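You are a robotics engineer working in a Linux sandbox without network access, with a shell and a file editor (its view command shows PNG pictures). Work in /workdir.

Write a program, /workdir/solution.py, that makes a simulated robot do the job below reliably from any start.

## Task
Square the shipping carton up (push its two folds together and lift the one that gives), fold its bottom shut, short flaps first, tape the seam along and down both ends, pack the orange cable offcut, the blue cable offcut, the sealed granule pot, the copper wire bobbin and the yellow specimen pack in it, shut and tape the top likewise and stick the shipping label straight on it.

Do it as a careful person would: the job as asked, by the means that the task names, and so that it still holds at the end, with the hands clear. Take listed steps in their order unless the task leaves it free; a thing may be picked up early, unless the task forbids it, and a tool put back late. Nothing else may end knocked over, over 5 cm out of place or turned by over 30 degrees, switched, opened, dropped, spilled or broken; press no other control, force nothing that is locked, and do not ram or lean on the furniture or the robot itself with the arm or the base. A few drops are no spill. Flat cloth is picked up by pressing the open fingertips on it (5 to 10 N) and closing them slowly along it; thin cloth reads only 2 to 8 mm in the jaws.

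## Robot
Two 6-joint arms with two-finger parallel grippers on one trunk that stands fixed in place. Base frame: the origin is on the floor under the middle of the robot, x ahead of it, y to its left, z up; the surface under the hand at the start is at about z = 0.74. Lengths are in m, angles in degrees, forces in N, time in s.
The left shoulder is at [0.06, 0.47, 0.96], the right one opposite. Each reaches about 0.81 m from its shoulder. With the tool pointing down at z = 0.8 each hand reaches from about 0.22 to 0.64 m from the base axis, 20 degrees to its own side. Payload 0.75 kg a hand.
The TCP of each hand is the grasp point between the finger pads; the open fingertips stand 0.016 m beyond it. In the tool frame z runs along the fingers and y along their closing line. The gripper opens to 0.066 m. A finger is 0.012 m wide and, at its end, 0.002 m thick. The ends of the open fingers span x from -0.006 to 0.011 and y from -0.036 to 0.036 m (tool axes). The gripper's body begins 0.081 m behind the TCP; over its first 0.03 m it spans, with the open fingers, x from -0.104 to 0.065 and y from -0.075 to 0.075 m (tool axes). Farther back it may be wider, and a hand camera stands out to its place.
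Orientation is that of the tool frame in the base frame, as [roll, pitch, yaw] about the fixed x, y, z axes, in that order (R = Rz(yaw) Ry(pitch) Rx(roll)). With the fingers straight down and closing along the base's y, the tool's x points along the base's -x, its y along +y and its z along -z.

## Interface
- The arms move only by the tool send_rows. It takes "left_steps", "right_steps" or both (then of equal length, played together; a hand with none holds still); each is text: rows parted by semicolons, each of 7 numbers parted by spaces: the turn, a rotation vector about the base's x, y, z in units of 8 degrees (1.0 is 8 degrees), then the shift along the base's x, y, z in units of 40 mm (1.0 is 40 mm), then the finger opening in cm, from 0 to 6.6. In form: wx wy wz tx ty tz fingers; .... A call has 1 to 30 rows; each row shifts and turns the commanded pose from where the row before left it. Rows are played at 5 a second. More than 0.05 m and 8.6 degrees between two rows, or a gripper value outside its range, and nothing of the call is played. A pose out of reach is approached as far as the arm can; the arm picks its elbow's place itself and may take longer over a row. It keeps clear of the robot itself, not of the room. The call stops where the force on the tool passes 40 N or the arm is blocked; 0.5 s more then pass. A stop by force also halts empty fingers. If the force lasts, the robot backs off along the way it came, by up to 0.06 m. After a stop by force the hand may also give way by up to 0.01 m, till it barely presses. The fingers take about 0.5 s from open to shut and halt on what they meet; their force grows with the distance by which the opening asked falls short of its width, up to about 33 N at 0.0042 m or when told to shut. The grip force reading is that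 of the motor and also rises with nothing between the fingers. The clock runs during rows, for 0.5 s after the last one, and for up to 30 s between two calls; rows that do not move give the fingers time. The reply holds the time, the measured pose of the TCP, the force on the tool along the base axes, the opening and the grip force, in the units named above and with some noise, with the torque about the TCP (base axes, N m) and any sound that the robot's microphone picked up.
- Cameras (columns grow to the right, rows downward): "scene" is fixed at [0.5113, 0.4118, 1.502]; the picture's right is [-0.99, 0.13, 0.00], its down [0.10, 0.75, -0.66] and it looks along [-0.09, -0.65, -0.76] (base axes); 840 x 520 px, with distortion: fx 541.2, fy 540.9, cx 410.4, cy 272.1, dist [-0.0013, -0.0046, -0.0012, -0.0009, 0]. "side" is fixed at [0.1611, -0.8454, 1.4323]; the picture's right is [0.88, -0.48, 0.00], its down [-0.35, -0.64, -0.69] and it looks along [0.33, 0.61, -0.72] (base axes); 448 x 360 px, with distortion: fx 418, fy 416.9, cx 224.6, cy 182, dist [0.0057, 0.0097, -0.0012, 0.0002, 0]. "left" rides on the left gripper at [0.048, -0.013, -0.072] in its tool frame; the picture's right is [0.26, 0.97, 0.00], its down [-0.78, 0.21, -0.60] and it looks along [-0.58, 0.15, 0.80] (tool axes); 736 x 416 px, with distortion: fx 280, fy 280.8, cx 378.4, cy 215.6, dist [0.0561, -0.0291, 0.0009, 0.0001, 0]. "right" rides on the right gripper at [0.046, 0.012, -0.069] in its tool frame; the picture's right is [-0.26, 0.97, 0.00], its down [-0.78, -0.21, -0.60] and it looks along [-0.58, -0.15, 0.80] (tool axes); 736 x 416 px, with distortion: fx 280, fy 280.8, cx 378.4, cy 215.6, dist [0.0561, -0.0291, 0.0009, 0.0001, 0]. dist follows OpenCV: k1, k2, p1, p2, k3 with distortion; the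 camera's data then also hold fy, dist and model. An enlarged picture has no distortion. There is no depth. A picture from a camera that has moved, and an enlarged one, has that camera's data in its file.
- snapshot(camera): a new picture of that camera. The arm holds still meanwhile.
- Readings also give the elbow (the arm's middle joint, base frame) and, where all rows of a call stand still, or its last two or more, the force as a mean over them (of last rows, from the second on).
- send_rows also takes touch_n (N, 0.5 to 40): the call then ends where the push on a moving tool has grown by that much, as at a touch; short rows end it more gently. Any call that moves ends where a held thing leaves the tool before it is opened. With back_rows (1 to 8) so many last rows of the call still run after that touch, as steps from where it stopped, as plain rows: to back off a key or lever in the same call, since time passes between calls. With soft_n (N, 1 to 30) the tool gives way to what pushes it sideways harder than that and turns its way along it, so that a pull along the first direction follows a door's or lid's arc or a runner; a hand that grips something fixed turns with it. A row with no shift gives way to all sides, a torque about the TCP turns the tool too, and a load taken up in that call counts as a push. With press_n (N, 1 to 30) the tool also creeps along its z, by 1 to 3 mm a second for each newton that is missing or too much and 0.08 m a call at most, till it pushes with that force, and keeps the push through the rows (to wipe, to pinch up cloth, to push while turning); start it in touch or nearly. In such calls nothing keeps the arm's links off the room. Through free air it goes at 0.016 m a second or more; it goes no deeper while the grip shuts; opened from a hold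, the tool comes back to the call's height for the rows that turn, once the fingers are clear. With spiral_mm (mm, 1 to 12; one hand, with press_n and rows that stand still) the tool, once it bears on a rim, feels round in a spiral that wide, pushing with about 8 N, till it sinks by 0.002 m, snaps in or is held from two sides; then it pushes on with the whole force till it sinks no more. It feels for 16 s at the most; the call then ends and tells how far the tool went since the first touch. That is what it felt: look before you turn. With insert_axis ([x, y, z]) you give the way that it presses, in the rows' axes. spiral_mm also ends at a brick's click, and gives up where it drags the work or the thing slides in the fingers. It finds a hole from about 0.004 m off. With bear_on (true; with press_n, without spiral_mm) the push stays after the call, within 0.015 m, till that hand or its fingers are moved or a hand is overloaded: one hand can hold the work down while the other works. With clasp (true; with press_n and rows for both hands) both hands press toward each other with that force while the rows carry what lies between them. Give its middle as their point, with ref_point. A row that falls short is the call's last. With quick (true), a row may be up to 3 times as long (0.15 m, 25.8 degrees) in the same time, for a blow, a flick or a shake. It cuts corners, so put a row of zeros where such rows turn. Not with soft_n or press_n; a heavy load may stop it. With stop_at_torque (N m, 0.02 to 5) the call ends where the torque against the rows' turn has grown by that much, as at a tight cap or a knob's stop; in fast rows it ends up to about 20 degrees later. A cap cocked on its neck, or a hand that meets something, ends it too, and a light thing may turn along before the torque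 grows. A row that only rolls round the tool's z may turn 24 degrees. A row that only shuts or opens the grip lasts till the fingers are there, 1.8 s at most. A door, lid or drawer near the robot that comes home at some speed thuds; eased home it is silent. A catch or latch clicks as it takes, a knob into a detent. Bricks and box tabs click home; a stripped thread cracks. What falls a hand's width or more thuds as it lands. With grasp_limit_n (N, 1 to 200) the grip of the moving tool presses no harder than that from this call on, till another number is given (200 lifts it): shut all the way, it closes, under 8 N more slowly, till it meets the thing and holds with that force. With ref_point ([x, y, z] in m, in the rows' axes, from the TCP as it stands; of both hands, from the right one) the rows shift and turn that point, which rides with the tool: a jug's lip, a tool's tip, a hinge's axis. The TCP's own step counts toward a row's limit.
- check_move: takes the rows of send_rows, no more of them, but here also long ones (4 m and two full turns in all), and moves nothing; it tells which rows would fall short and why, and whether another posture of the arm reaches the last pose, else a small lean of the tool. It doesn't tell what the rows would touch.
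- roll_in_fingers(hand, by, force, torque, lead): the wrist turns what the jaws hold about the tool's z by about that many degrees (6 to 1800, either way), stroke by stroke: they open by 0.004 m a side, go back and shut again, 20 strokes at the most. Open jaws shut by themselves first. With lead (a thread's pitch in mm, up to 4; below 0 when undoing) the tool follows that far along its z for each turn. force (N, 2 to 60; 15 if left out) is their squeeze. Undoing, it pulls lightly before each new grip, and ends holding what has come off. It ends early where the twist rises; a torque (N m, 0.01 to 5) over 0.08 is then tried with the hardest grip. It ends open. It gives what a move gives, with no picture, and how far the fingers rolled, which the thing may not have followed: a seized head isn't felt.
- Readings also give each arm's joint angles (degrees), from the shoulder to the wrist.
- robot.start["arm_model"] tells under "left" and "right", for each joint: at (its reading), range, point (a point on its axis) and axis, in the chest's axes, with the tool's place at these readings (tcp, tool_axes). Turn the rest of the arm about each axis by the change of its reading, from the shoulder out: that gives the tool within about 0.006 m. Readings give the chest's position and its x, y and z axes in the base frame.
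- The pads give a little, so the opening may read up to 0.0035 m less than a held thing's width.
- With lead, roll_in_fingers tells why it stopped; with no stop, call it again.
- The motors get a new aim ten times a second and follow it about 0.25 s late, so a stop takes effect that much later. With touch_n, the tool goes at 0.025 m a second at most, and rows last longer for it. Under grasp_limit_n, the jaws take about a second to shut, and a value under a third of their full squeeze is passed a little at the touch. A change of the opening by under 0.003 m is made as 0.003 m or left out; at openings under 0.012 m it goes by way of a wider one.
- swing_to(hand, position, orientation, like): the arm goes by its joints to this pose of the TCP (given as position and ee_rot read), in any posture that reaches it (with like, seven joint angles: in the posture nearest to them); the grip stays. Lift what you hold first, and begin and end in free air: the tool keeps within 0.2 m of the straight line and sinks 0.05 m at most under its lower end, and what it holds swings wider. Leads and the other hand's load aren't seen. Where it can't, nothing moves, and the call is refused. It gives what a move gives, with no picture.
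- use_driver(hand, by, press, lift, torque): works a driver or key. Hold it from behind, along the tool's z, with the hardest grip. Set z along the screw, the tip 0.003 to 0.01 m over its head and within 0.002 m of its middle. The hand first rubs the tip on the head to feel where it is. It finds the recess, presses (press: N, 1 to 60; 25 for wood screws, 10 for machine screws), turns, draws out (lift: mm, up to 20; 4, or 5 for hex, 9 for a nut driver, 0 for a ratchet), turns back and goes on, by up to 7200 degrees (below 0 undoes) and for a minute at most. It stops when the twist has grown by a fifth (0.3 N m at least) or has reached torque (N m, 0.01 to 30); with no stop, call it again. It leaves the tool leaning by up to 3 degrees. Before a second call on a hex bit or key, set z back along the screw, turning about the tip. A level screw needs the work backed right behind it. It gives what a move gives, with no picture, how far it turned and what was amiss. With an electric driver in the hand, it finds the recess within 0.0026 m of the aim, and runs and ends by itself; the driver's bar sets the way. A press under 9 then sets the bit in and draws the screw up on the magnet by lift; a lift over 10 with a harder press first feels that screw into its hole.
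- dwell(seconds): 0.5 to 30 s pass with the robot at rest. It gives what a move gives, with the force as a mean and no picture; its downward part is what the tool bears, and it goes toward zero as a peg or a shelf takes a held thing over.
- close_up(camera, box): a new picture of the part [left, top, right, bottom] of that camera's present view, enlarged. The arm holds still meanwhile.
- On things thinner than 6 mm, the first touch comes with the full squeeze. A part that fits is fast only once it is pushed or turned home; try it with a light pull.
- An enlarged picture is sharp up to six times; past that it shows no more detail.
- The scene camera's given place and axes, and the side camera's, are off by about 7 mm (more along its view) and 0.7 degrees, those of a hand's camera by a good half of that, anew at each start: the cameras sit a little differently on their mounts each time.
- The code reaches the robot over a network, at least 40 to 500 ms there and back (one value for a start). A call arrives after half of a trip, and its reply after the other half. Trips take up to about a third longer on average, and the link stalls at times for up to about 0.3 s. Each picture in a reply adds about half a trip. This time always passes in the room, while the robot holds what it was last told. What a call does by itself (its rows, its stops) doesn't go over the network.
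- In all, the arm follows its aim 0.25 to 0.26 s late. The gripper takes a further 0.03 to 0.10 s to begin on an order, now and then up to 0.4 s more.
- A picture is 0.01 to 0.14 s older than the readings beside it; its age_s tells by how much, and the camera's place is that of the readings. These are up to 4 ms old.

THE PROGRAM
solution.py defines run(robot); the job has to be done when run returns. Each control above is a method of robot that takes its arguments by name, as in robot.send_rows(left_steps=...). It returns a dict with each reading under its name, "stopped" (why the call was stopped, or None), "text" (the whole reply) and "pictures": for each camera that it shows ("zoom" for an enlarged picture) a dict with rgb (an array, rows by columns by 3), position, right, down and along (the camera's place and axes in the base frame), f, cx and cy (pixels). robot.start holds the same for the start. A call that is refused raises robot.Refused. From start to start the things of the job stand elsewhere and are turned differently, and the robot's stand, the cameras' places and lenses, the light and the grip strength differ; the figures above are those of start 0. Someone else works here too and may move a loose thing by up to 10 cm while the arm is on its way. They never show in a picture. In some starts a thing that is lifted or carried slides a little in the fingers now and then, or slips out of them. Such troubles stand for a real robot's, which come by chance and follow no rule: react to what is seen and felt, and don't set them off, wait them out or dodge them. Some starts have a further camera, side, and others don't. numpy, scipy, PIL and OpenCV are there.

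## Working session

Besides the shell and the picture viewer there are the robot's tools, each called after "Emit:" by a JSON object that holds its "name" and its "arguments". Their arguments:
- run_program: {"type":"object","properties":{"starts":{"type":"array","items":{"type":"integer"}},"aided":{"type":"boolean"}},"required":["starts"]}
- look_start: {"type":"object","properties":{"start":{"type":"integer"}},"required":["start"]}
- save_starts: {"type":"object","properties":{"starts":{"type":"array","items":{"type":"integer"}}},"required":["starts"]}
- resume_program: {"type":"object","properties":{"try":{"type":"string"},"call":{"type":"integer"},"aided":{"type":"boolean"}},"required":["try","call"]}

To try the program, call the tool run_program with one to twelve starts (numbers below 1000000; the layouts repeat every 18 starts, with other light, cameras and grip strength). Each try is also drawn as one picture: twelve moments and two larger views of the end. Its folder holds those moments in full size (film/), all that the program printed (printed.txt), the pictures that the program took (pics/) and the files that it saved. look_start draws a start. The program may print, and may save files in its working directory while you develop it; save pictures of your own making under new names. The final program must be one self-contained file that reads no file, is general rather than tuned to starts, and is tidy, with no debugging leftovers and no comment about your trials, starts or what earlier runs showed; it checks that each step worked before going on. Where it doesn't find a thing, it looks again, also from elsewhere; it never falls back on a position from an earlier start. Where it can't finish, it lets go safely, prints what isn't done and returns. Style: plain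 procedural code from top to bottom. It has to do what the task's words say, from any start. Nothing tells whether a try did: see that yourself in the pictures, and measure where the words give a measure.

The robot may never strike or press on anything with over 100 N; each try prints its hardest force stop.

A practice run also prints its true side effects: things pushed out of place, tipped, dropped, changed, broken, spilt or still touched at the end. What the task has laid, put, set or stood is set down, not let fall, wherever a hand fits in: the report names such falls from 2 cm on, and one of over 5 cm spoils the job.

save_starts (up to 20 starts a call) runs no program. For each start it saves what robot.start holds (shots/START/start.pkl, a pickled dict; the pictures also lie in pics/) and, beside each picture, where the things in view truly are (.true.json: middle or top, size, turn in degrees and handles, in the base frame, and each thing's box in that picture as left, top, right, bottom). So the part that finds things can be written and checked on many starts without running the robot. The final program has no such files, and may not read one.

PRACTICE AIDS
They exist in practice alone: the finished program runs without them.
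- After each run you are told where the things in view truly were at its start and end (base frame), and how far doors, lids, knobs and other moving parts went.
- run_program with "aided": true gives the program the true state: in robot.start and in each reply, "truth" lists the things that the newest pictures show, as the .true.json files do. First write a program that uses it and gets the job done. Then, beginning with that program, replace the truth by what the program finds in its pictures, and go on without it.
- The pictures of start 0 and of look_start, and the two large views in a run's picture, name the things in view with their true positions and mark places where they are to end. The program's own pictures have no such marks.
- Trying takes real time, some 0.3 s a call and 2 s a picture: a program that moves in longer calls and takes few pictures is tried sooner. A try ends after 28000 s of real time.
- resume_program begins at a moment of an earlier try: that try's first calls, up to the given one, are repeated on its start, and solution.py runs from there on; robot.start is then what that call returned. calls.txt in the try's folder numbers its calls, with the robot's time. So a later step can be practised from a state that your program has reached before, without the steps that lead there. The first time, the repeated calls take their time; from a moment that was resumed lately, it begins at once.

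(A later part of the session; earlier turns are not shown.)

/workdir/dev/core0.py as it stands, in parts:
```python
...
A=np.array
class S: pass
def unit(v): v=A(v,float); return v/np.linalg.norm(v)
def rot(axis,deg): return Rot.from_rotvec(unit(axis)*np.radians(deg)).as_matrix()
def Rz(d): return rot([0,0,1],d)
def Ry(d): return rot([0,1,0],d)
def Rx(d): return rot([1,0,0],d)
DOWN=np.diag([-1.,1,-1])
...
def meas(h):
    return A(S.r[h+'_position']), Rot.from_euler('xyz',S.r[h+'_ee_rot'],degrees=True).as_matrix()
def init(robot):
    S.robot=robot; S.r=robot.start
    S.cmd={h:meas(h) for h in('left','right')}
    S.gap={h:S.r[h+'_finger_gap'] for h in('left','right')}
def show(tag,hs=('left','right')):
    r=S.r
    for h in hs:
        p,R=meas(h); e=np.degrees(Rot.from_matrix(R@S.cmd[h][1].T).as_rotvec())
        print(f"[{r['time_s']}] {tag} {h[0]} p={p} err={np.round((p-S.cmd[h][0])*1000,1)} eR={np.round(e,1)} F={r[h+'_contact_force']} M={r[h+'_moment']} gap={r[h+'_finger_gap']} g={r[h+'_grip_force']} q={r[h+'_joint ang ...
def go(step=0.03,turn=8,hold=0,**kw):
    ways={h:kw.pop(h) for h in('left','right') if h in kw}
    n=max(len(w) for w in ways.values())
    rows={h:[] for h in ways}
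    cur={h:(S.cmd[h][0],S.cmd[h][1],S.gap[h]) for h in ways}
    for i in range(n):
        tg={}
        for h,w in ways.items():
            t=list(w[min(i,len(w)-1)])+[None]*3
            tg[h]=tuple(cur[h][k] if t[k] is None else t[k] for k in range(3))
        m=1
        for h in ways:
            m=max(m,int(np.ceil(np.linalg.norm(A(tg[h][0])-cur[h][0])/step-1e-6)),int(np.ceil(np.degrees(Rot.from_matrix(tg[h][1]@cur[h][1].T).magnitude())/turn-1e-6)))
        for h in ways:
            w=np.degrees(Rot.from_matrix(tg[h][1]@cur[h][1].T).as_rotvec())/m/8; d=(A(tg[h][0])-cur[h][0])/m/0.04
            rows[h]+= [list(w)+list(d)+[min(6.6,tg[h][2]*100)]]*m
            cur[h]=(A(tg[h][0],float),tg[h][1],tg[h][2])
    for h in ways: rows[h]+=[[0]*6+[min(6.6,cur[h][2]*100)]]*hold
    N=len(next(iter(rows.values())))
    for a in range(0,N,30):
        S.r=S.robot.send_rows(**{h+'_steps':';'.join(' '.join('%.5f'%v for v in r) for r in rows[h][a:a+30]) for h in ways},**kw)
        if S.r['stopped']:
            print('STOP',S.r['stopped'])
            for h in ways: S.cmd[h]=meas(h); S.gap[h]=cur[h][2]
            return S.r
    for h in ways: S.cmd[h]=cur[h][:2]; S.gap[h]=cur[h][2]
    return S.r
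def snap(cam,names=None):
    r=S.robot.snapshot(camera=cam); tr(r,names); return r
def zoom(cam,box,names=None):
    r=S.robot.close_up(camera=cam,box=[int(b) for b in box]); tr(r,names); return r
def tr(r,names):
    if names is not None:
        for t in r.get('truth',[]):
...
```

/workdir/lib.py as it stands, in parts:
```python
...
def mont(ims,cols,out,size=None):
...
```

View /tmp/a.png

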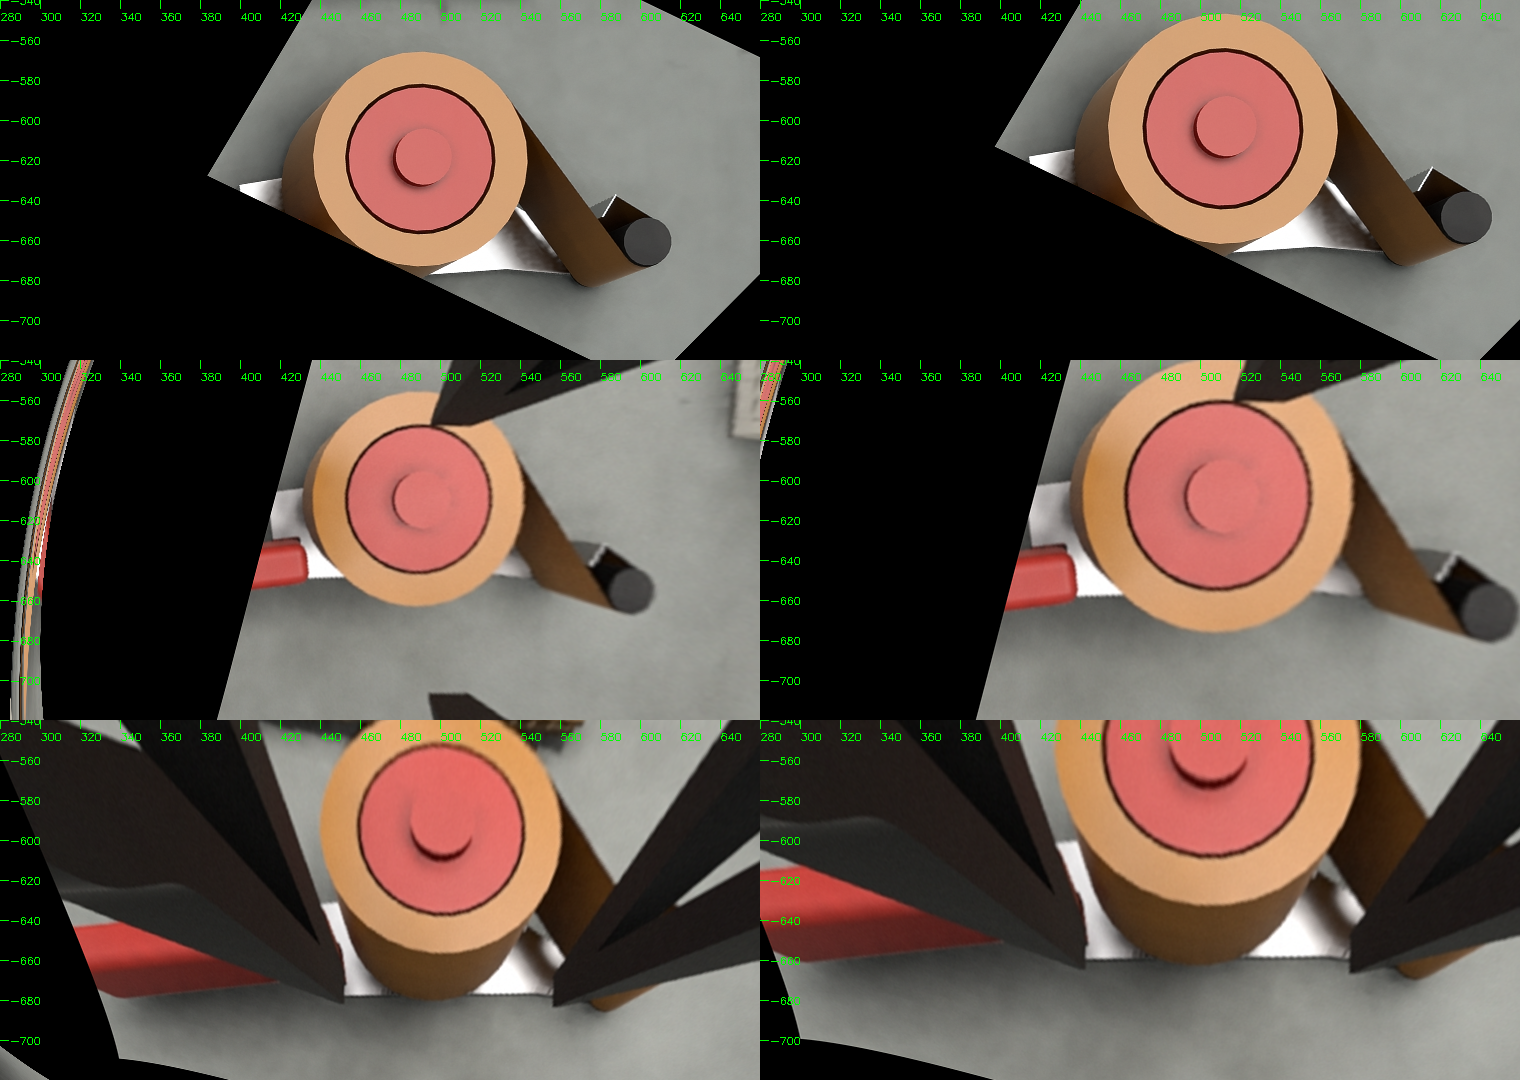

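```bash
cd /workdir; cat >> dev/core0.py <<'EOF'
def tool(az,tilt,roll=0): return Rz(az)@Ry(-tilt)@DOWN@Rz(roll)
def tip(p,az,tilt,roll=0,gap=None):
    R=tool(az,tilt,roll); return (A(p,float)-0.016*R[:,2],R,gap)
def carton(r):
    o=[]
    for t in r.get('truth',[]):
        n=t['name'].replace('shipping carton','').strip()
        if 'carton' in t['name'] and 'now' in t: o.append(''.join(w[0] for w in n.split())+'=%d'%t['now'])
        elif t['name']=='shipping carton': o.append(f"C{t['centre']} yaw{t['yaw']} tilt{t['tilt']}")
    print('   T',r.get('time_s'),' '.join(sorted(o)))
def look(cam='scene'):
    r=S.robot.snapshot(camera=cam); carton(r); return r
EOF
cat > dev/e2.py <<'EOF'
def run(robot):
    init(robot)
    x=0.44; yl=-0.095; yr=-0.505; yh=-0.335
    go(left=[tip([x,yl+0.012,0.90],-90,35),tip([x,yl+0.012,0.77],-90,35)],right=[tip([x,yr-0.02,0.90],90,15),tip([x,yr-0.02,0.77],90,15)]); show('above')
    for h in('left','right'):
        go(**{h:[(S.cmd[h][0]-[0,0,0.04],)]},step=0.004,touch_n=5); show('touch',[h]); print(S.r['text'][:200])
    look(); look('left'); look('right')
    go(left=[(S.cmd['left'][0]+[0,-0.012,0],)],right=[(S.cmd['right'][0]+[0,0.024,0.001],)],step=0.005); show('push')
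    look()
    p0=S.cmd['right'][0].copy()
    for a0,a1 in((0,15),(15,45),(45,90)):
        go(right=[(p0+[0,0.17*(1-np.cos(np.radians(a)))+0.004,0.165*np.sin(np.radians(a))],tool(90,15+a*0.5)) for a in np.arange(a0+3,a1+1,3)]); show('arc%d'%a1)
        look()
    go(right=[(S.cmd['right'][0]+[0,-0.06,0],)],step=0.01); look()
    S.robot.dwell(seconds=5); look()
EOF
cat dev/core0.py dev/e2.py > solution.py
cat > mk.py <<'EOF'
import sys
from lib import *
d=sorted(glob.glob('runs/*'),key=lambda s:int(s.split('/')[1].split('_')[0]))[-1]
a=sys.argv[1:]
if a and a[0].startswith('r'): d=glob.glob('runs/%03d_*'%int(a[0][1:]))[0]; a=a[1:]
cols=int(a[0]) if a else 3; w=int(a[1]) if len(a)>1 else 520
fs=[f for f in sorted(glob.glob(d+'/pics/*.png'),key=lambda s:int(os.path.basename(s).split('_')[0])) if not os.path.basename(f).startswith('000')]
if len(a)>2: fs=eval('[fs[i] for i in %s]'%a[2]) if ':' not in a[2] else eval('fs[%s]'%a[2])
ims=[]
for f in fs:
    i=cv2.imread(f); cv2.putText(i,os.path.basename(f)[:-4],(5,25),0,0.9,(0,255,0),2); ims.append(i)
mont(ims,cols,'/tmp/a.png',(w,int(w*0.62))); print(d,len(fs))
EOF
```

```text
(no output)
```

Emit:
{"name": "run_program", "arguments": {"starts": [14], "aided": true}}

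```text
start 14: the program ran to its end; ended at 28 s after 18 calls; force stops 0; side effects: none; picture: runs/005_start14/film.png
truly, at the start (base frame, m): shipping carton middle [0.44, -0.215, 0.742], turned -90.0 degrees; orange cable offcut middle [0.375, -0.04, 0.754], turned 0.0 degrees; shipping carton inside top [0.395, -0.215, 0.828], turned -90.0 degrees; blue cable offcut middle [0.375, 0.02, 0.752], turned 0.0 degrees; sealed granule pot middle [0.378, 0.122, 0.76], turned 159.0 degrees; copper wire bobbin middle [0.504, 0.208, 0.758], turned 161.0 degrees; yellow specimen pack middle [0.51, 0.115, 0.754], turned -90.0 degrees; shipping label middle [0.56, 0.0, 0.815], turned -90.0 degrees; shipping carton front bottom flap middle [0.346, -0.215, 0.742], turned to 0.0 degrees (shut 90.0, open 0.0); shipping carton left bottom flap middle [0.35, -0.18, 0.749], turned to 0.0 degrees (shut 90.0, open 0.0); shipping carton back bottom flap middle [0.346, -0.385, 0.752], turned to 0.0 degrees (shut 90.0, open 0.0); shipping carton left wall middle [0.44, -0.18, 0.749], turned to 2.0 degrees (shut 90.0, open 0.0); shipping carton back wall middle [0.44, -0.385, 0.752], turned to 178.0 degrees (shut 90.0, open 0.0); shipping carton right bottom flap middle [0.35, -0.42, 0.745], turned to -0.0 degrees (shut 90.0, open 0.0); shipping carton right wall middle [0.44, -0.42, 0.745], turned to 2.0 degrees (shut 90.0, open 0.0); shipping carton front top flap middle [0.534, -0.215, 0.742], turned to 0.0 degrees (shut 90.0, open 0.0)
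truly, at the end (base frame, m): shipping carton middle [0.438, -0.207, 0.742], turned -89.0 degrees; orange cable offcut middle [0.375, -0.04, 0.754], turned 0.0 degrees; shipping carton inside top [0.394, -0.207, 0.828], turned -89.0 degrees; blue cable offcut middle [0.375, 0.02, 0.752], turned 0.0 degrees; sealed granule pot middle [0.378, 0.122, 0.76], turned 159.0 degrees; copper wire bobbin middle [0.504, 0.208, 0.758], turned 161.0 degrees; yellow specimen pack middle [0.51, 0.115, 0.754], turned -90.0 degrees; shipping label middle [0.56, 0.0, 0.815], turned -90.0 degrees; shipping carton left wall middle [0.438, -0.172, 0.749], turned to 2.0 degrees (shut 90.0, open 0.0); shipping carton left top flap middle [0.528, -0.171, 0.749], turned to 0.0 degrees (shut 90.0, open 0.0); shipping carton left bottom flap middle [0.348, -0.173, 0.749], turned to 0.0 degrees (shut 90.0, open 0.0); shipping carton front top flap middle [0.532, -0.206, 0.742], turned to 0.0 degrees (shut 90.0, open 0.0); shipping carton front bottom flap middle [0.345, -0.208, 0.742], turned to 0.0 degrees (shut 90.0, open 0.0); label feeder middle [0.586, 0.0, 0.777], turned -90.0 degrees; shipping carton back wall middle [0.44, -0.377, 0.752], turned to 178.0 degrees (shut 90.0, open 0.0); shipping carton right wall middle [0.44, -0.412, 0.745], turned to 2.0 degrees (shut 90.0, open 0.0)
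truly, parts that move: shipping carton front bottom flap turns from 90 (shut) to 0 (open) degrees: 0 at the start, 0 to 0 on the way, 0 at the end; shipping carton left bottom flap turns from 90 (shut) to 0 (open) degrees: 0 at the start, 0 to 0 on the way, 0 at the end; shipping carton back bottom flap turns from 90 (shut) to 0 (open) degrees: 0 at the start, 0 to 0 on the way, 0 at the end; shipping carton left wall turns from 90 (shut) to 0 (open) degrees: 2 at the start, 2 to 2 on the way, 2 at the end; shipping carton back wall turns from 90 (shut) to 0 (open) degrees: 178 at the start, 178 to 178 on the way, 178 at the end; shipping carton right bottom flap turns from 90 (shut) to 0 (open) degrees: -0 at the start, -0 to -0 on the way, -0 at the end; shipping carton right wall turns from 90 (shut) to 0 (open) degrees: 2 at the start, 2 to 2 on the way, 2 at the end; shipping carton front top flap turns from 90 (shut) to 0 (open) degrees: 0 at the start, 0 to 0 on the way, 0 at the end
ition: [0.4393, -0.0726, 0.77]
left_ee_rot: [-178.7, 35.4, 89.6]
left_contact_force: [-2.7, 2.6, 0.5]
left_moment: [-0.05, -0.18, 0.09]
left_finger_gap: 0.0659
left_grip_force: 0.0
   T None C[0.44, -0.215, 0.742] yaw-90.0 tilt0 bw=178 fbf=0 lbf=0 ltf=0 lw=2 rbf=0
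   T None C[0.44, -0.215, 0.742] yaw-90.0 tilt0 bw=178 fbf=0 lbf=0 ltf=0 lw=2 rbf=0
   T None C[0.44, -0.215, 0.742] yaw-90.0 tilt0 bw=178 lbf=0 ltf=0 lw=2 rbf=0 rw=2
[11.2] push l p=[ 0.4423 -0.0846  0.7766] err=[2.9 0.  6.9] eR=[-0.4 -0.4  0.2] F=[-11.8, 12.9, 2.9] M=[-0.16, -0.15, 0.13] gap=0.0659 g=0.0 q=[48.7, 65.5, 0.0, 42.3, 31.8, 49.1, -58.3] 
[11.2] push r p=[ 0.4403 -0.5132  0.7604] err=[-0.8 -8.  -1.2] eR=[-0.3  0.2 -0.1] F=[6.7, -6.6, -1.5] M=[0.22, 0.16, 0.18] gap=0.0659 g=0.2 q=[-14.1, 31.2, 0.0, 109.7, 20.7, 45.8, -120.0] 
   T None C[0.44, -0.215, 0.742] yaw-90.0 tilt0 bbf=0 bw=178 lbf=0 ltf=0 lw=2 rbf=0 rw=2
[13.1] arc15 l p=[ 0.4422 -0.0851  0.7767] err=[ 2.8 -0.5  7. ] eR=[-0.4 -0.4  0.2] F=[-11.1, 13.5, 3.3] M=[-0.12, -0.12, 0.16] gap=0.0659 g=0.0 q=[48.7, 65.6, 0.0, 42.0, 31.8, 49.2, -58.2] 
[13.1] arc15 r p=[ 0.4339 -0.4933  0.7955] err=[-7.2  2.1 -8.8] eR=[ 0.   1.7 -0.5] F=[0.1, 0.4, -4.3] M=[-0.15, -0.12, -0.03] gap=0.0659 g=0.1 q=[-14.8, 26.8, 0.0, 110.6, 27.0, 53.3, -122.4] 
   T None C[0.438, -0.207, 0.742] yaw-89.0 tilt0 bbf=0 bw=178 lbf=0 ltf=0 lw=2 rbf=0 rw=2
[15.9] arc45 l p=[ 0.4419 -0.0855  0.7768] err=[ 2.5 -0.9  7.1] eR=[-0.4 -0.4  0.2] F=[-9.0, 10.5, 2.8] M=[-0.11, -0.06, 0.08] gap=0.0659 g=0.1 q=[48.7, 65.7, 0.0, 41.9, 31.8, 49.3, -58.2] 
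[15.9] arc45 r p=[ 0.4374 -0.4536  0.8686] err=[-3.7 -2.2 -9.7] eR=[-0.1  2.  -0.6] F=[-0.9, 0.5, -4.4] M=[-0.16, -0.11, -0.04] gap=0.0659 g=0.2 q=[-15.3, 21.2, 0.0, 108.2, 38.5, 68.6, -124.5] 
   T None C[0.438, -0.207, 0.742] yaw-89.0 tilt0 bw=178 ftf=0 lbf=0 ltf=0 lw=2 rbf=0 rtf=0 rw=2
[19.7] arc90 l p=[ 0.4418 -0.0858  0.7767] err=[ 2.4 -1.2  7. ] eR=[-0.4 -0.4  0.1] F=[-6.7, 8.5, 2.4] M=[-0.08, -0.05, 0.08] gap=0.0659 g=0.0 q=[48.7, 65.8, 0.0, 41.7, 31.7, 49.3, -58.2] 
[19.7] arc90 r p=[ 0.4419 -0.3337  0.9277] err=[ 0.8 -2.5  1.1] eR=[-0.6  0.7 -0.7] F=[4.2, -1.4, 1.7] M=[0.07, 0.08, 0.13] gap=0.0659 g=0.0 q=[-5.3, 19.1, 0.0, 111.4, 63.0, 74.1, -127.2] 
   T None C[0.438, -0.207, 0.742] yaw-89.0 tilt0 bw=178 fbf=0 ftf=0 lbf=0 ltf=0 lw=2 rw=2
   T None C[0.438, -0.207, 0.742] yaw-89.0 tilt0 bw=178 fbf=0 ftf=0 lbf=0 ltf=0 lw=2 rw=2
   T None C[0.438, -0.207, 0.742] yaw-89.0 tilt0 bw=178 fbf=0 ftf=0 lbf=0 ltf=0 lw=2 rw=2
```

```bash
cd /workdir; python3 mk.py; cat runs/005*/printed.txt | cut -c1-190
```

```text
runs/005_start14 9
[4.0] above l p=[ 0.4385 -0.0718  0.7877] err=[-1.5  2.   4.6] eR=[ 0.2  1.6 -1. ] F=[0.6, 0.5, 3.0] M=[0.16, 0.09, -0.16] gap=0.0659 g=0.2 q=[48.0, 61.6, 0.0, 47.5, 32.2, 49.5, -59.1] 
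[4.0] above r p=[ 0.4398 -0.5295  0.792 ] err=[-0.2 -0.4  6.5] eR=[0.9 1.  0.4] F=[2.5, -1.2, 2.3] M=[-0.01, 0.13, 0.04] gap=0.0659 g=0.1 q=[-16.5, 27.3, 0.0, 108.4, 19.1, 51.5, -119.8] 
STOP stopped in row 8 (left hand): the force on the tool changed by as much as was asked; the commanded pose now lies on the row's line, as far along as the tool got
[6.2] touch l p=[ 0.4394 -0.0726  0.7697] err=[0. 0. 0.] eR=[0. 0. 0.] F=[-4.5, 4.3, 1.9] M=[0.08, -0.52, 0.25] gap=0.0659 g=0.1 q=[48.0, 63.4, 0.0, 47.8, 33.6, 47.2, -61.4] stopped in row 8
time_s: 6.2
left_position: [0.4394, -0.0726, 0.7697]
left_ee_rot: [-178.8, 35.4, 89.6]
left_contact_force: [-4.5, 4.3, 1.9]
left_moment: [0.08, -0.52, 0.25]
left_finger_gap: 0.0659
left_grip_force: 0.
STOP stopped in row 10 (right hand): the force on the tool changed by as much as was asked; the commanded pose now lies on the row's line, as far along as the tool got
[9.0] touch r p=[ 0.4411 -0.5292  0.7606] err=[0. 0. 0.] eR=[0. 0. 0.] F=[-1.8, 0.1, -0.8] M=[-0.11, -0.2, -0.09] gap=0.0659 g=0.1 q=[-16.5, 31.8, 0.0, 108.5, 20.5, 47.0, -122.1] stopped in 
time_s: 9.0
left_position: [0.4393, -0.0726, 0.77]
left_ee_rot: [-178.7, 35.4, 89.6]
left_contact_force: [-2.7, 2.6, 0.5]
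left_moment: [-0.05, -0.18, 0.09]
left_finger_gap: 0.0659
left_grip_force: 0.0
   T None C[0.44, -0.215, 0.742] yaw-90.0 tilt0 bw=178 fbf=0 lbf=0 ltf=0 lw=2 rbf=0
   T None C[0.44, -0.215, 0.742] yaw-90.0 tilt0 bw=178 fbf=0 lbf=0 ltf=0 lw=2 rbf=0
   T None C[0.44, -0.215, 0.742] yaw-90.0 tilt0 bw=178 lbf=0 ltf=0 lw=2 rbf=0 rw=2
[11.2] push l p=[ 0.4423 -0.0846  0.7766] err=[2.9 0.  6.9] eR=[-0.4 -0.4  0.2] F=[-11.8, 12.9, 2.9] M=[-0.16, -0.15, 0.13] gap=0.0659 g=0.0 q=[48.7, 65.5, 0.0, 42.3, 31.8, 49.1, -58.3] 
[11.2] push r p=[ 0.4403 -0.5132  0.7604] err=[-0.8 -8.  -1.2] eR=[-0.3  0.2 -0.1] F=[6.7, -6.6, -1.5] M=[0.22, 0.16, 0.18] gap=0.0659 g=0.2 q=[-14.1, 31.2, 0.0, 109.7, 20.7, 45.8, -120.0] 
   T None C[0.44, -0.215, 0.742] yaw-90.0 tilt0 bbf=0 bw=178 lbf=0 ltf=0 lw=2 rbf=0 rw=2
[13.1] arc15 l p=[ 0.4422 -0.0851  0.7767] err=[ 2.8 -0.5  7. ] eR=[-0.4 -0.4  0.2] F=[-11.1, 13.5, 3.3] M=[-0.12, -0.12, 0.16] gap=0.0659 g=0.0 q=[48.7, 65.6, 0.0, 42.0, 31.8, 49.2, -58.2] 
[13.1] arc15 r p=[ 0.4339 -0.4933  0.7955] err=[-7.2  2.1 -8.8] eR=[ 0.   1.7 -0.5] F=[0.1, 0.4, -4.3] M=[-0.15, -0.12, -0.03] gap=0.0659 g=0.1 q=[-14.8, 26.8, 0.0, 110.6, 27.0, 53.3, -122.4
   T None C[0.438, -0.207, 0.742] yaw-89.0 tilt0 bbf=0 bw=178 lbf=0 ltf=0 lw=2 rbf=0 rw=2
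[15.9] arc45 l p=[ 0.4419 -0.0855  0.7768] err=[ 2.5 -0.9  7.1] eR=[-0.4 -0.4  0.2] F=[-9.0, 10.5, 2.8] M=[-0.11, -0.06, 0.08] gap=0.0659 g=0.1 q=[48.7, 65.7, 0.0, 41.9, 31.8, 49.3, -58.2] 
[15.9] arc45 r p=[ 0.4374 -0.4536  0.8686] err=[-3.7 -2.2 -9.7] eR=[-0.1  2.  -0.6] F=[-0.9, 0.5, -4.4] M=[-0.16, -0.11, -0.04] gap=0.0659 g=0.2 q=[-15.3, 21.2, 0.0, 108.2, 38.5, 68.6, -124.
   T None C[0.438, -0.207, 0.742] yaw-89.0 tilt0 bw=178 ftf=0 lbf=0 ltf=0 lw=2 rbf=0 rtf=0 rw=2
[19.7] arc90 l p=[ 0.4418 -0.0858  0.7767] err=[ 2.4 -1.2  7. ] eR=[-0.4 -0.4  0.1] F=[-6.7, 8.5, 2.4] M=[-0.08, -0.05, 0.08] gap=0.0659 g=0.0 q=[48.7, 65.8, 0.0, 41.7, 31.7, 49.3, -58.2] 
[19.7] arc90 r p=[ 0.4419 -0.3337  0.9277] err=[ 0.8 -2.5  1.1] eR=[-0.6  0.7 -0.7] F=[4.2, -1.4, 1.7] M=[0.07, 0.08, 0.13] gap=0.0659 g=0.0 q=[-5.3, 19.1, 0.0, 111.4, 63.0, 74.1, -127.2] 
   T None C[0.438, -0.207, 0.742] yaw-89.0 tilt0 bw=178 fbf=0 ftf=0 lbf=0 ltf=0 lw=2 rw=2
   T None C[0.438, -0.207, 0.742] yaw-89.0 tilt0 bw=178 fbf=0 ftf=0 lbf=0 ltf=0 lw=2 rw=2
   T None C[0.438, -0.207, 0.742] yaw-89.0 tilt0 bw=178 fbf=0 ftf=0 lbf=0 ltf=0 lw=2 rw=2
```

View /tmp/a.png

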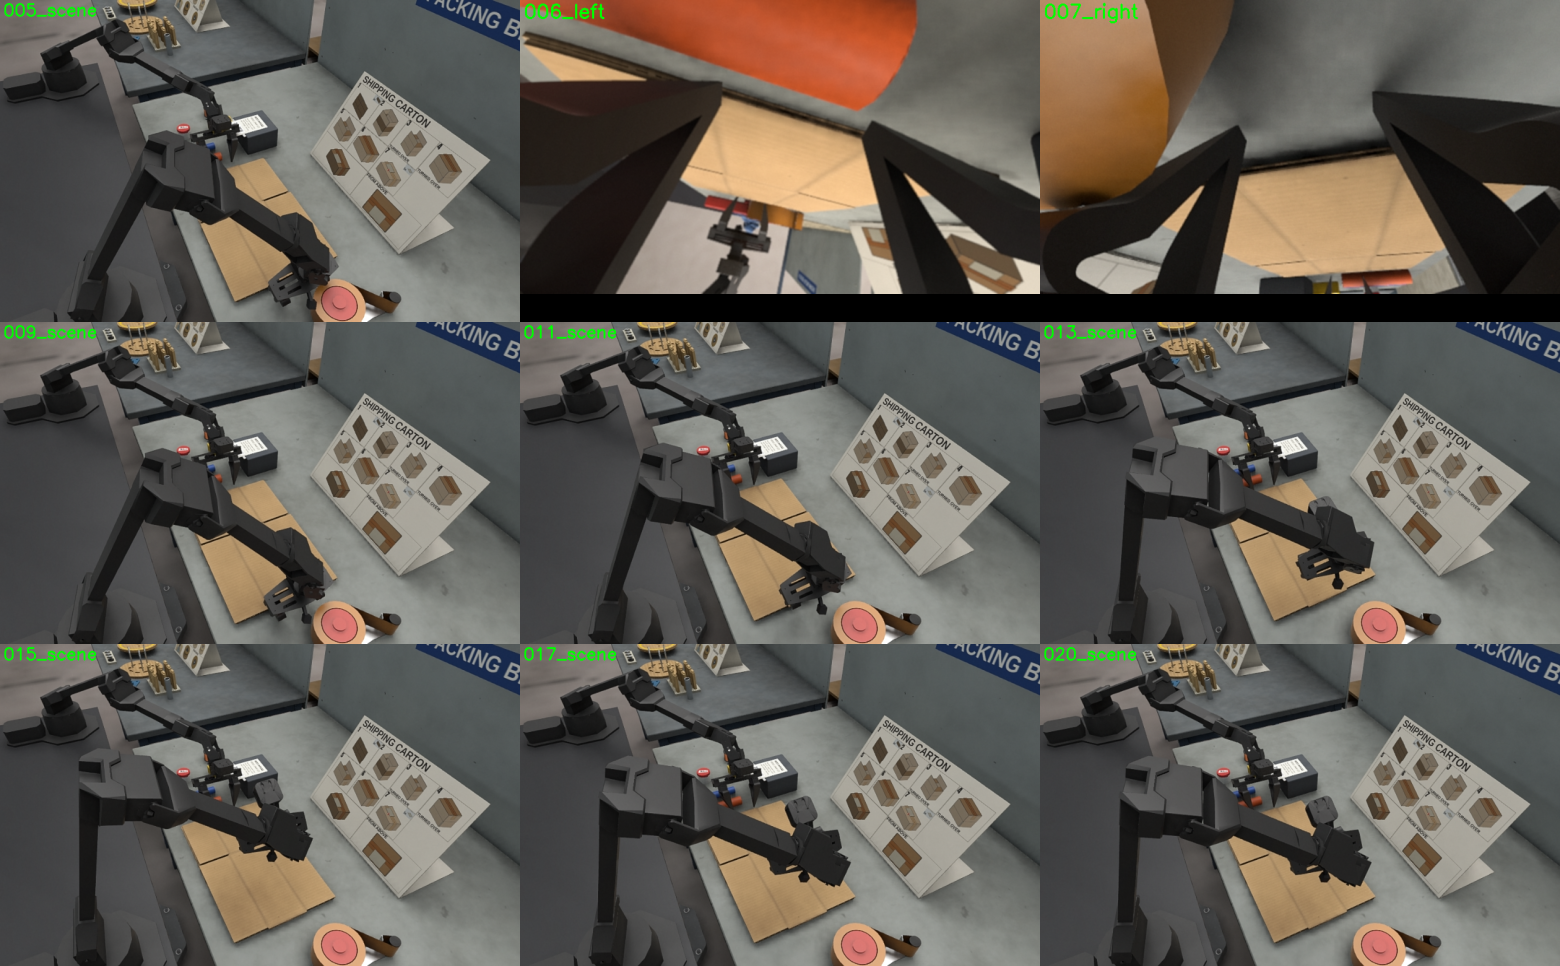

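```bash
cd /workdir; python3 - <<'EOF'
s=open('dev/core0.py').read()
s=s.replace("class S: pass","""class S: pass
import re
_log=open('log.txt','w')
def print(*a):
    _log.write(' '.join(str(x) for x in a)+'\\n'); _log.flush()""")
s=s.replace("""            print('STOP',S.r['stopped'])
            for h in ways: S.cmd[h]=meas(h); S.gap[h]=cur[h][2]
            return S.r
""","""            print('STOP',S.r['stopped'])
            m=re.search(r'row (\\d+)',S.r['stopped']); k=a+(int(m.group(1)) if m else 30)
            for h in ways:
                p,R=S.cmd[h]; pm=meas(h)[0]
                for r in rows[h][:k]: p=p+A(r[3:6])*0.04; R=Rot.from_rotvec(np.radians(A(r[:3])*8)).as_matrix()@R
                d=A(r[3:6])
                if np.linalg.norm(d)>0 and "row's line" in S.r['stopped']: d=unit(d); p=p+d*((pm-p)@d)
                elif "row's line" not in S.r['stopped']: p,R=meas(h)
                S.cmd[h]=(p,R); S.gap[h]=r[6]/100
            return S.r
""")
s=s.replace("""        print(f"[{r['time_s']}] {tag} {h[0]} p={p} err={np.round((p-S.cmd[h][0])*1000,1)} eR={np.round(e,1)} F={r[h+'_contact_force']} M={r[h+'_moment']} gap={r[h+'_finger_gap']} g={r[h+'_grip_force']} q={r[h+'_joint angles']} {r['stopped'] or ''}")""",
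"""        f=lambda v,k=1:' '.join('%d'%round(x*k) for x in v)
        print(f"[{r['time_s']}] {tag} {h[0]} p({f(p,1000)}) e({f(p-S.cmd[h][0],1000)}) eR({f(e)}) F({f(r[h+'_contact_force'])}) M({f(r[h+'_moment'],100)}) gap{r[h+'_finger_gap']*1000:.1f} g{r[h+'_grip_force']:.0f}"+(f" q({f(np.delete(r[h+'_joint angles'],2))})" if q else ''))""").replace("def show(tag,hs=('left','right')):","def show(tag,hs=('left','right'),q=False):")
s+='''
def truth(name,r=None):
    for t in (r or S.r).get('truth',[]):
        if t['name']==name: return t
'''
open('dev/core0.py','w').write(s)
EOF
cat > dev/e2.py <<'EOF'
def run(robot):
    init(robot)
    t=truth('shipping carton'); c=A(t['centre']); c[2]=0.74; a=t['yaw']; e=Rz(a)[:,0]; Z=A([0,0,1.])
    pl=c-e*0.135; pr=c+e*0.31
    go(left=[tip(pl+Z*0.15,a,12),tip(pl+Z*0.02,a,12)],right=[tip(pr+Z*0.15,a+180,15),tip(pr+Z*0.02,a+180,15)]); show('above')
    for h in('left','right'):
        go(**{h:[(S.cmd[h][0]-[0,0,0.04],)]},step=0.004,touch_n=5); show('touch',[h])
    look('left'); look('right')
    go(left=[(S.cmd['left'][0]+e*0.012,)],right=[(S.cmd['right'][0]-e*0.032,)],step=0.005); show('push')
    look('left'); look('right')
    p0=S.cmd['right'][0].copy()
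    for a0,a1 in((0,15),(15,45),(45,90)):
        go(right=[(p0-e*(0.17*(1-np.cos(np.radians(b)))+0.002)+Z*0.165*np.sin(np.radians(b)),tool(a+180,15+b*0.5)) for b in np.arange(a0+3,a1+1,3)]); show('arc%d'%a1)
        look()
    go(right=[(S.cmd['right'][0]+e*0.06,)],step=0.01); look()
    S.robot.dwell(seconds=5); look()
EOF
cat dev/core0.py dev/e2.py > solution.py
echo 'import shutil; print(open(d+"/log.txt").read()) if os.path.exists(d+"/log.txt") and not os.environ.get("Q") else 0' >> mk.py
```

```text
(no output)
```

Emit:
{"name": "run_program", "arguments": {"starts": [12], "aided": true}}

```text
start 12: the program ran to its end; ended at 29 s after 18 calls; force stops 1, the hardest at 40 N; side effects: none; picture: runs/006_start12/film.png
truly, at the start (base frame, m): shipping carton middle [0.41, -0.072, 0.742], turned -80.0 degrees; orange cable offcut middle [0.327, 0.117, 0.754], turned 1.0 degrees; shipping carton inside top [0.366, -0.079, 0.828], turned -80.0 degrees; blue cable offcut middle [0.312, 0.172, 0.752], turned -3.0 degrees; sealed granule pot middle [0.27, 0.345, 0.76], turned 177.0 degrees; copper wire bobbin middle [0.368, 0.313, 0.758], turned 9.0 degrees; yellow specimen pack middle [0.452, 0.335, 0.754], turned 7.0 degrees; shipping label middle [0.462, 0.169, 0.815], turned -96.0 degrees; shipping carton left bottom flap middle [0.316, -0.052, 0.749], turned to 0.0 degrees (shut 90.0, open 0.0); shipping carton left wall middle [0.404, -0.037, 0.749], turned to 2.0 degrees (shut 90.0, open 0.0); shipping carton front bottom flap middle [0.318, -0.088, 0.742], turned to 0.0 degrees (shut 90.0, open 0.0); label feeder middle [0.488, 0.167, 0.777], turned -96.0 degrees; shipping carton left top flap middle [0.493, -0.022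, 0.749], turned to 0.0 degrees (shut 90.0, open 0.0); shipping carton front top flap middle [0.503, -0.056, 0.742], turned to 0.0 degrees (shut 90.0, open 0.0); shipping carton back bottom flap middle [0.346, -0.255, 0.752], turned to 0.0 degrees (shut 90.0, open 0.0); shipping carton back wall middle [0.438, -0.239, 0.752], turned to 178.0 degrees (shut 90.0, open 0.0)
truly, at the end (base frame, m): shipping carton middle [0.419, -0.058, 0.742], turned -78.0 degrees; orange cable offcut middle [0.327, 0.117, 0.754], turned 1.0 degrees; shipping carton inside top [0.375, -0.068, 0.828], turned -78.0 degrees; blue cable offcut middle [0.312, 0.172, 0.752], turned -3.0 degrees; sealed granule pot middle [0.27, 0.345, 0.76], turned 177.0 degrees; copper wire bobbin middle [0.368, 0.313, 0.758], turned 9.0 degrees; yellow specimen pack middle [0.452, 0.335, 0.754], turned 7.0 degrees; shipping label middle [0.462, 0.169, 0.815], turned -96.0 degrees; shipping carton left wall middle [0.412, -0.024, 0.749], turned to 2.0 degrees (shut 90.0, open 0.0); shipping carton left bottom flap middle [0.324, -0.043, 0.748], turned to 0.2 degrees (shut 90.0, open 0.0); shipping carton left top flap middle [0.5, -0.005, 0.748], turned to 0.2 degrees (shut 90.0, open 0.0); label feeder middle [0.488, 0.167, 0.777], turned -96.0 degrees; shipping carton front bottom flap middle [0.327, -0.078, 0.742], turned to 0.1 degrees (shut 90.0, open 0.0); shipping carton front top flap middle [0.511, -0.039, 0.742], turned to -0.0 degrees (shut 90.0, open 0.0); red tape gun middle [0.5, -0.496, 0.769], turned 0.0 degrees; shipping carton right wall middle [0.462, -0.259, 0.745], turned to 2.0 degrees (shut 90.0, open 0.0)
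truly, parts that move: shipping carton left bottom flap turns from 90 (shut) to 0 (open) degrees: 0 at the start, 0 to 0.2 on the way, 0.2 at the end; shipping carton left wall turns from 90 (shut) to 0 (open) degrees: 2 at the start, 2 to 2.1 on the way, 2 at the end; shipping carton front bottom flap turns from 90 (shut) to 0 (open) degrees: 0 at the start, 0 to 0.1 on the way, 0.1 at the end; shipping carton left top flap turns from 90 (shut) to 0 (open) degrees: 0 at the start, 0 to 0.2 on the way, 0.2 at the end; shipping carton front top flap turns from 90 (shut) to 0 (open) degrees: 0 at the start, 0 to 0 on the way, -0 at the end; shipping carton back bottom flap turns from 90 (shut) to 0 (open) degrees: 0 at the start, 0 to 0 on the way, 0 at the end; shipping carton back wall turns from 90 (shut) to 0 (open) degrees: 178 at the start, 178 to 178 on the way, 178 at the end; shipping carton right top flap turns from 90 (shut) to 0 (open) degrees: -0 at the start, -0 to -0 on the way, -0 at the end
```

```bash
cd /workdir; python3 mk.py
```

```text
runs/006_start12 9
[4.3] above l p(386 66 782) e(0 2 6) eR(0 1 0) F(2 -2 4) M(19 13 -6) gap66.0 g0
[4.3] above r p(465 -382 788) e(0 -1 13) eR(0 2 0) F(3 -1 4) M(-2 17 4) gap66.0 g0
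STOP stopped in row 8 (left hand): the force on the tool changed by as much as was asked; the commanded pose now lies on the row's line, as far along as the tool got
[6.5] touch l p(385 66 758) e(-1 2 0) eR(0 1 0) F(0 -1 3) M(-14 12 -6) gap66.0 g0
STOP stopped in row 10 (right hand): the force on the tool changed by as much as was asked; the commanded pose now lies on the row's line, as far along as the tool got
[9.4] touch r p(467 -382 759) e(2 -1 0) eR(0 1 0) F(0 0 3) M(1 -33 -7) gap65.4 g0
   T None C[0.41, -0.072, 0.742] yaw-80.0 tilt0 bw=178 fbf=0 lbf=0 ltf=0 lw=2 rtf=0
   T None C[0.41, -0.072, 0.742] yaw-80.0 tilt0 bw=178 lbf=0 ltf=0 lw=2 rbf=0 rtf=0 rw=2
[12.3] push l p(388 56 764) e(0 3 6) eR(-1 0 0) F(-8 10 3) M(-19 -10 4) gap66.0 g0
[12.3] push r p(465 -362 759) e(6 -12 0) eR(0 1 -1) F(6 -7 5) M(-7 -6 -16) gap65.5 g0
   T None C[0.411, -0.068, 0.742] yaw-81.0 tilt0 bw=178 lbf=0 ltf=0 lw=2 rbf=0 rtf=0 rw=2
   T None C[0.411, -0.068, 0.742] yaw-81.0 tilt0 bw=178 lbf=0 ltf=0 lw=2 rbf=0 rtf=0 rw=2
[14.9] arc15 l p(388 57 764) e(0 4 6) eR(0 0 -1) F(-8 12 10) M(-16 27 -22) gap66.0 g0
[14.9] arc15 r p(458 -359 789) e(1 -17 -13) eR(-2 2 0) F(3 -11 -4) M(-32 -20 20) gap66.0 g0
   T None C[0.409, -0.065, 0.75] yaw-82.0 tilt4 bw=178 fbf=0 lbf=0 ltf=0 lw=2 rbf=0 rtf=0 rw=2
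[18.1] arc45 l p(389 62 764) e(1 9 6) eR(1 1 -1) F(-7 18 19) M(-16 69 -56) gap66.0 g0
[18.1] arc45 r p(463 -340 868) e(13 -42 -8) eR(-3 -1 0) F(6 -30 4) M(-59 4 116) gap65.8 g0
   T None C[0.414, -0.055, 0.774] yaw-79.0 tilt15 bw=178 fbf=0 lbf=0 ltf=0 lw=2 rbf=0 rtf=0 rw=2
STOP stopped in row 6 (right hand): the force on the tool passed its limit at 40 N (the readings are from after the stop); the commanded pose is now the measured one
[20.2] arc90 l p(390 63 765) e(2 11 6) eR(1 1 -1) F(2 0 5) M(6 19 -6) gap66.0 g0
[20.2] arc90 r p(471 -334 891) e(0 0 0) eR(0 0 0) F(3 0 0) M(14 9 7) gap66.0 g0
   T None C[0.419, -0.058, 0.742] yaw-78.0 tilt0 bw=178 fbf=0 ftf=0 lbf=0 ltf=0 lw=2 rw=2
   T None C[0.419, -0.058, 0.742] yaw-78.0 tilt0 fbf=0 ftf=0 lbf=0 ltf=0 lw=2 rw=2
   T None C[0.419, -0.058, 0.742] yaw-78.0 tilt0 fbf=0 ftf=0 lbf=0 ltf=0 lw=2 rw=2
```

View /tmp/a.png

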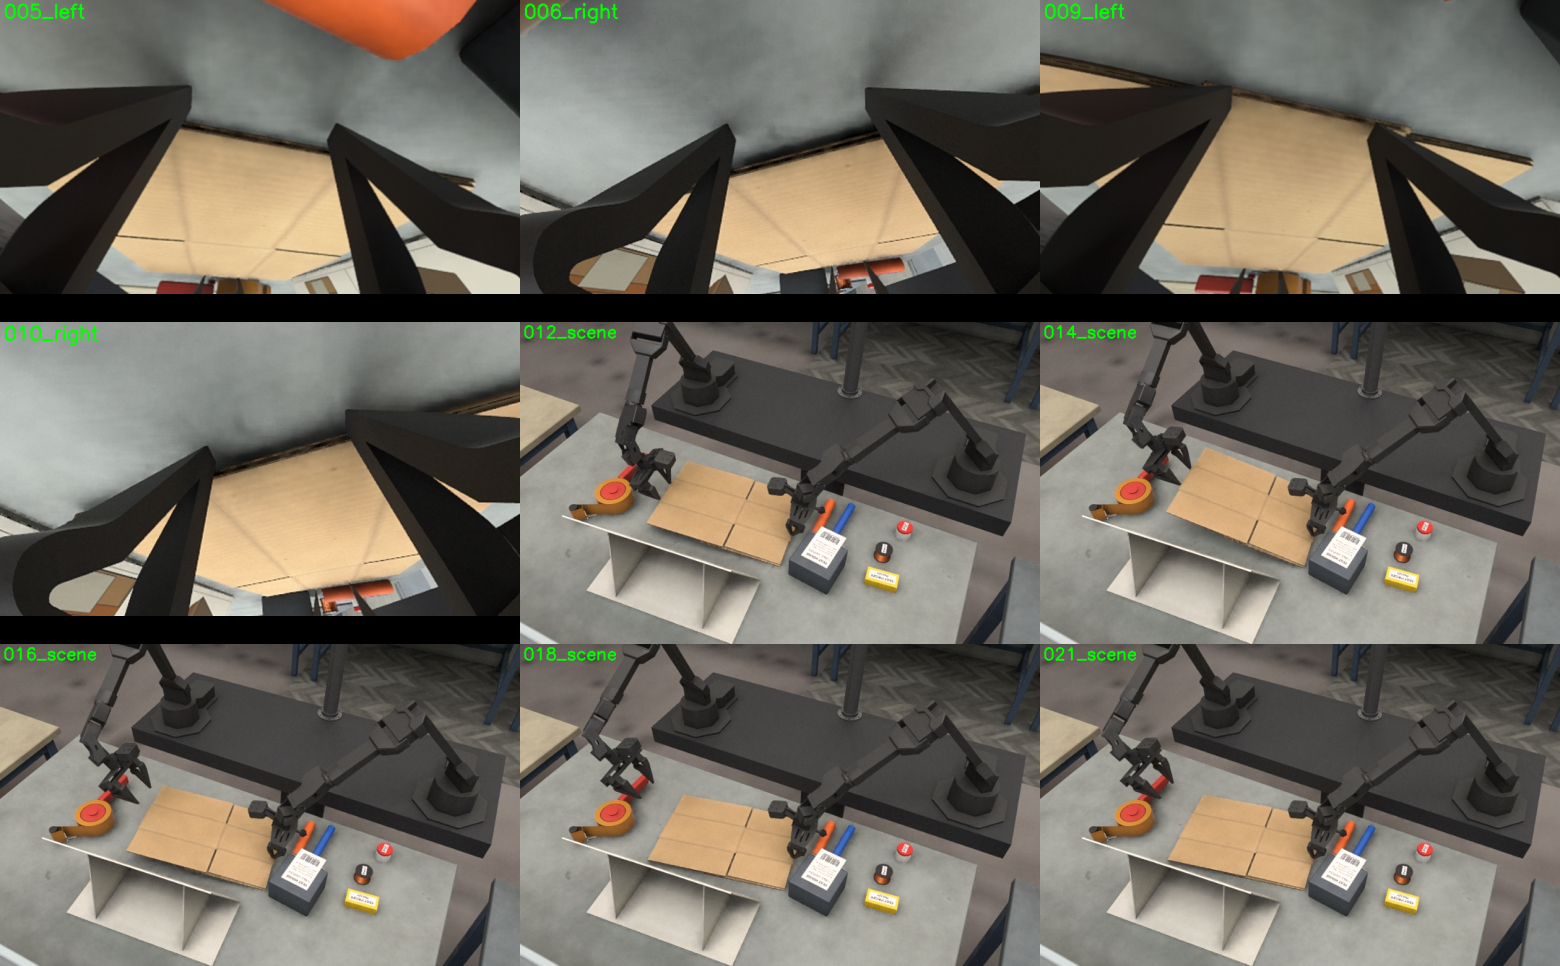

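```bash
cd /workdir; sed -i "s/+'=%d'%t\['now'\]/+'=%.1f'%t['now']/" dev/core0.py; cat >> dev/core0.py <<'EOF'
Z=A([0,0,1.])
def shift(h,d,R=None,gap=None): return (S.cmd[h][0]+A(d,float),R,gap)
def moveitem(h,name,to,yaw2):
    t=truth(name,S.robot.start); c=A(t['centre']); y=(t['yaw']+90)%180-90
    go(**{h:[(c+Z*0.12,tool(y,0),0.05),([c[0],c[1],0.757],)]})
    go(**{h:[(None,None,0.0)]},hold=3)
    go(**{h:[shift(h,Z*0.13),([to[0],to[1],0.89],tool(yaw2,0)),([to[0],to[1],0.758],)]})
    go(**{h:[(None,None,0.05)]},hold=2)
    go(**{h:[shift(h,Z*0.15)]})
def touch(h,d,n=5,step=0.004): return go(**{h:[shift(h,d)]},step=step,touch_n=n)
EOF
cat > dev/e3.py <<'EOF'
def run(robot):
    init(robot)
    moveitem('left','orange cable offcut',(0.53,0.36),-90)
    moveitem('left','blue cable offcut',(0.58,0.36),-90)
    look()
    for tl,tr_,roll,gap in((0,0,0,0),(25,25,0,0),(35,35,90,0),(20,20,90,0)):
        t=truth('shipping carton',S.robot.dwell(seconds=0.5)); c=A(t['centre']); c[2]=0.74; a=t['yaw']; e=Rz(a)[:,0]
        pl=c-e*0.137; pr=c+e*0.31; print('=====',tl,tr_,roll)
        go(left=[tip(pl+Z*0.1,a,tl,-roll,gap),tip(pl+Z*0.015,a,tl,-roll)],right=[tip(pr+Z*0.1,a+180,tr_,roll,gap),tip(pr+Z*0.015,a+180,tr_,roll)])
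        for h in('left','right'): touch(h,-Z*0.04)
        show('down')
        go(left=[shift('left',e*0.016-Z*0.003)],right=[shift('right',-e*0.028)],step=0.005); show('push'); carton(S.r)
        for k in range(3):
            go(left=[shift('left',e*0.008)],right=[shift('right',-e*0.008+Z*0.003)],step=0.002); show('push'); carton(S.r)
            if S.r['stopped']: break
        look('left'); look('right')
        for k in range(2):
            go(right=[shift('right',Z*0.01)],step=0.002); show('lift',['right']); carton(S.r)
        go(right=[shift('right',-Z*0.02)],step=0.005)
        go(left=[shift('left',-e*0.04),shift('left',-e*0.04+Z*0.1)],right=[shift('right',e*0.05),shift('right',e*0.05+Z*0.1)],step=0.01)
EOF
cat dev/core0.py dev/e3.py > solution.py
```

```text
(no output)
```

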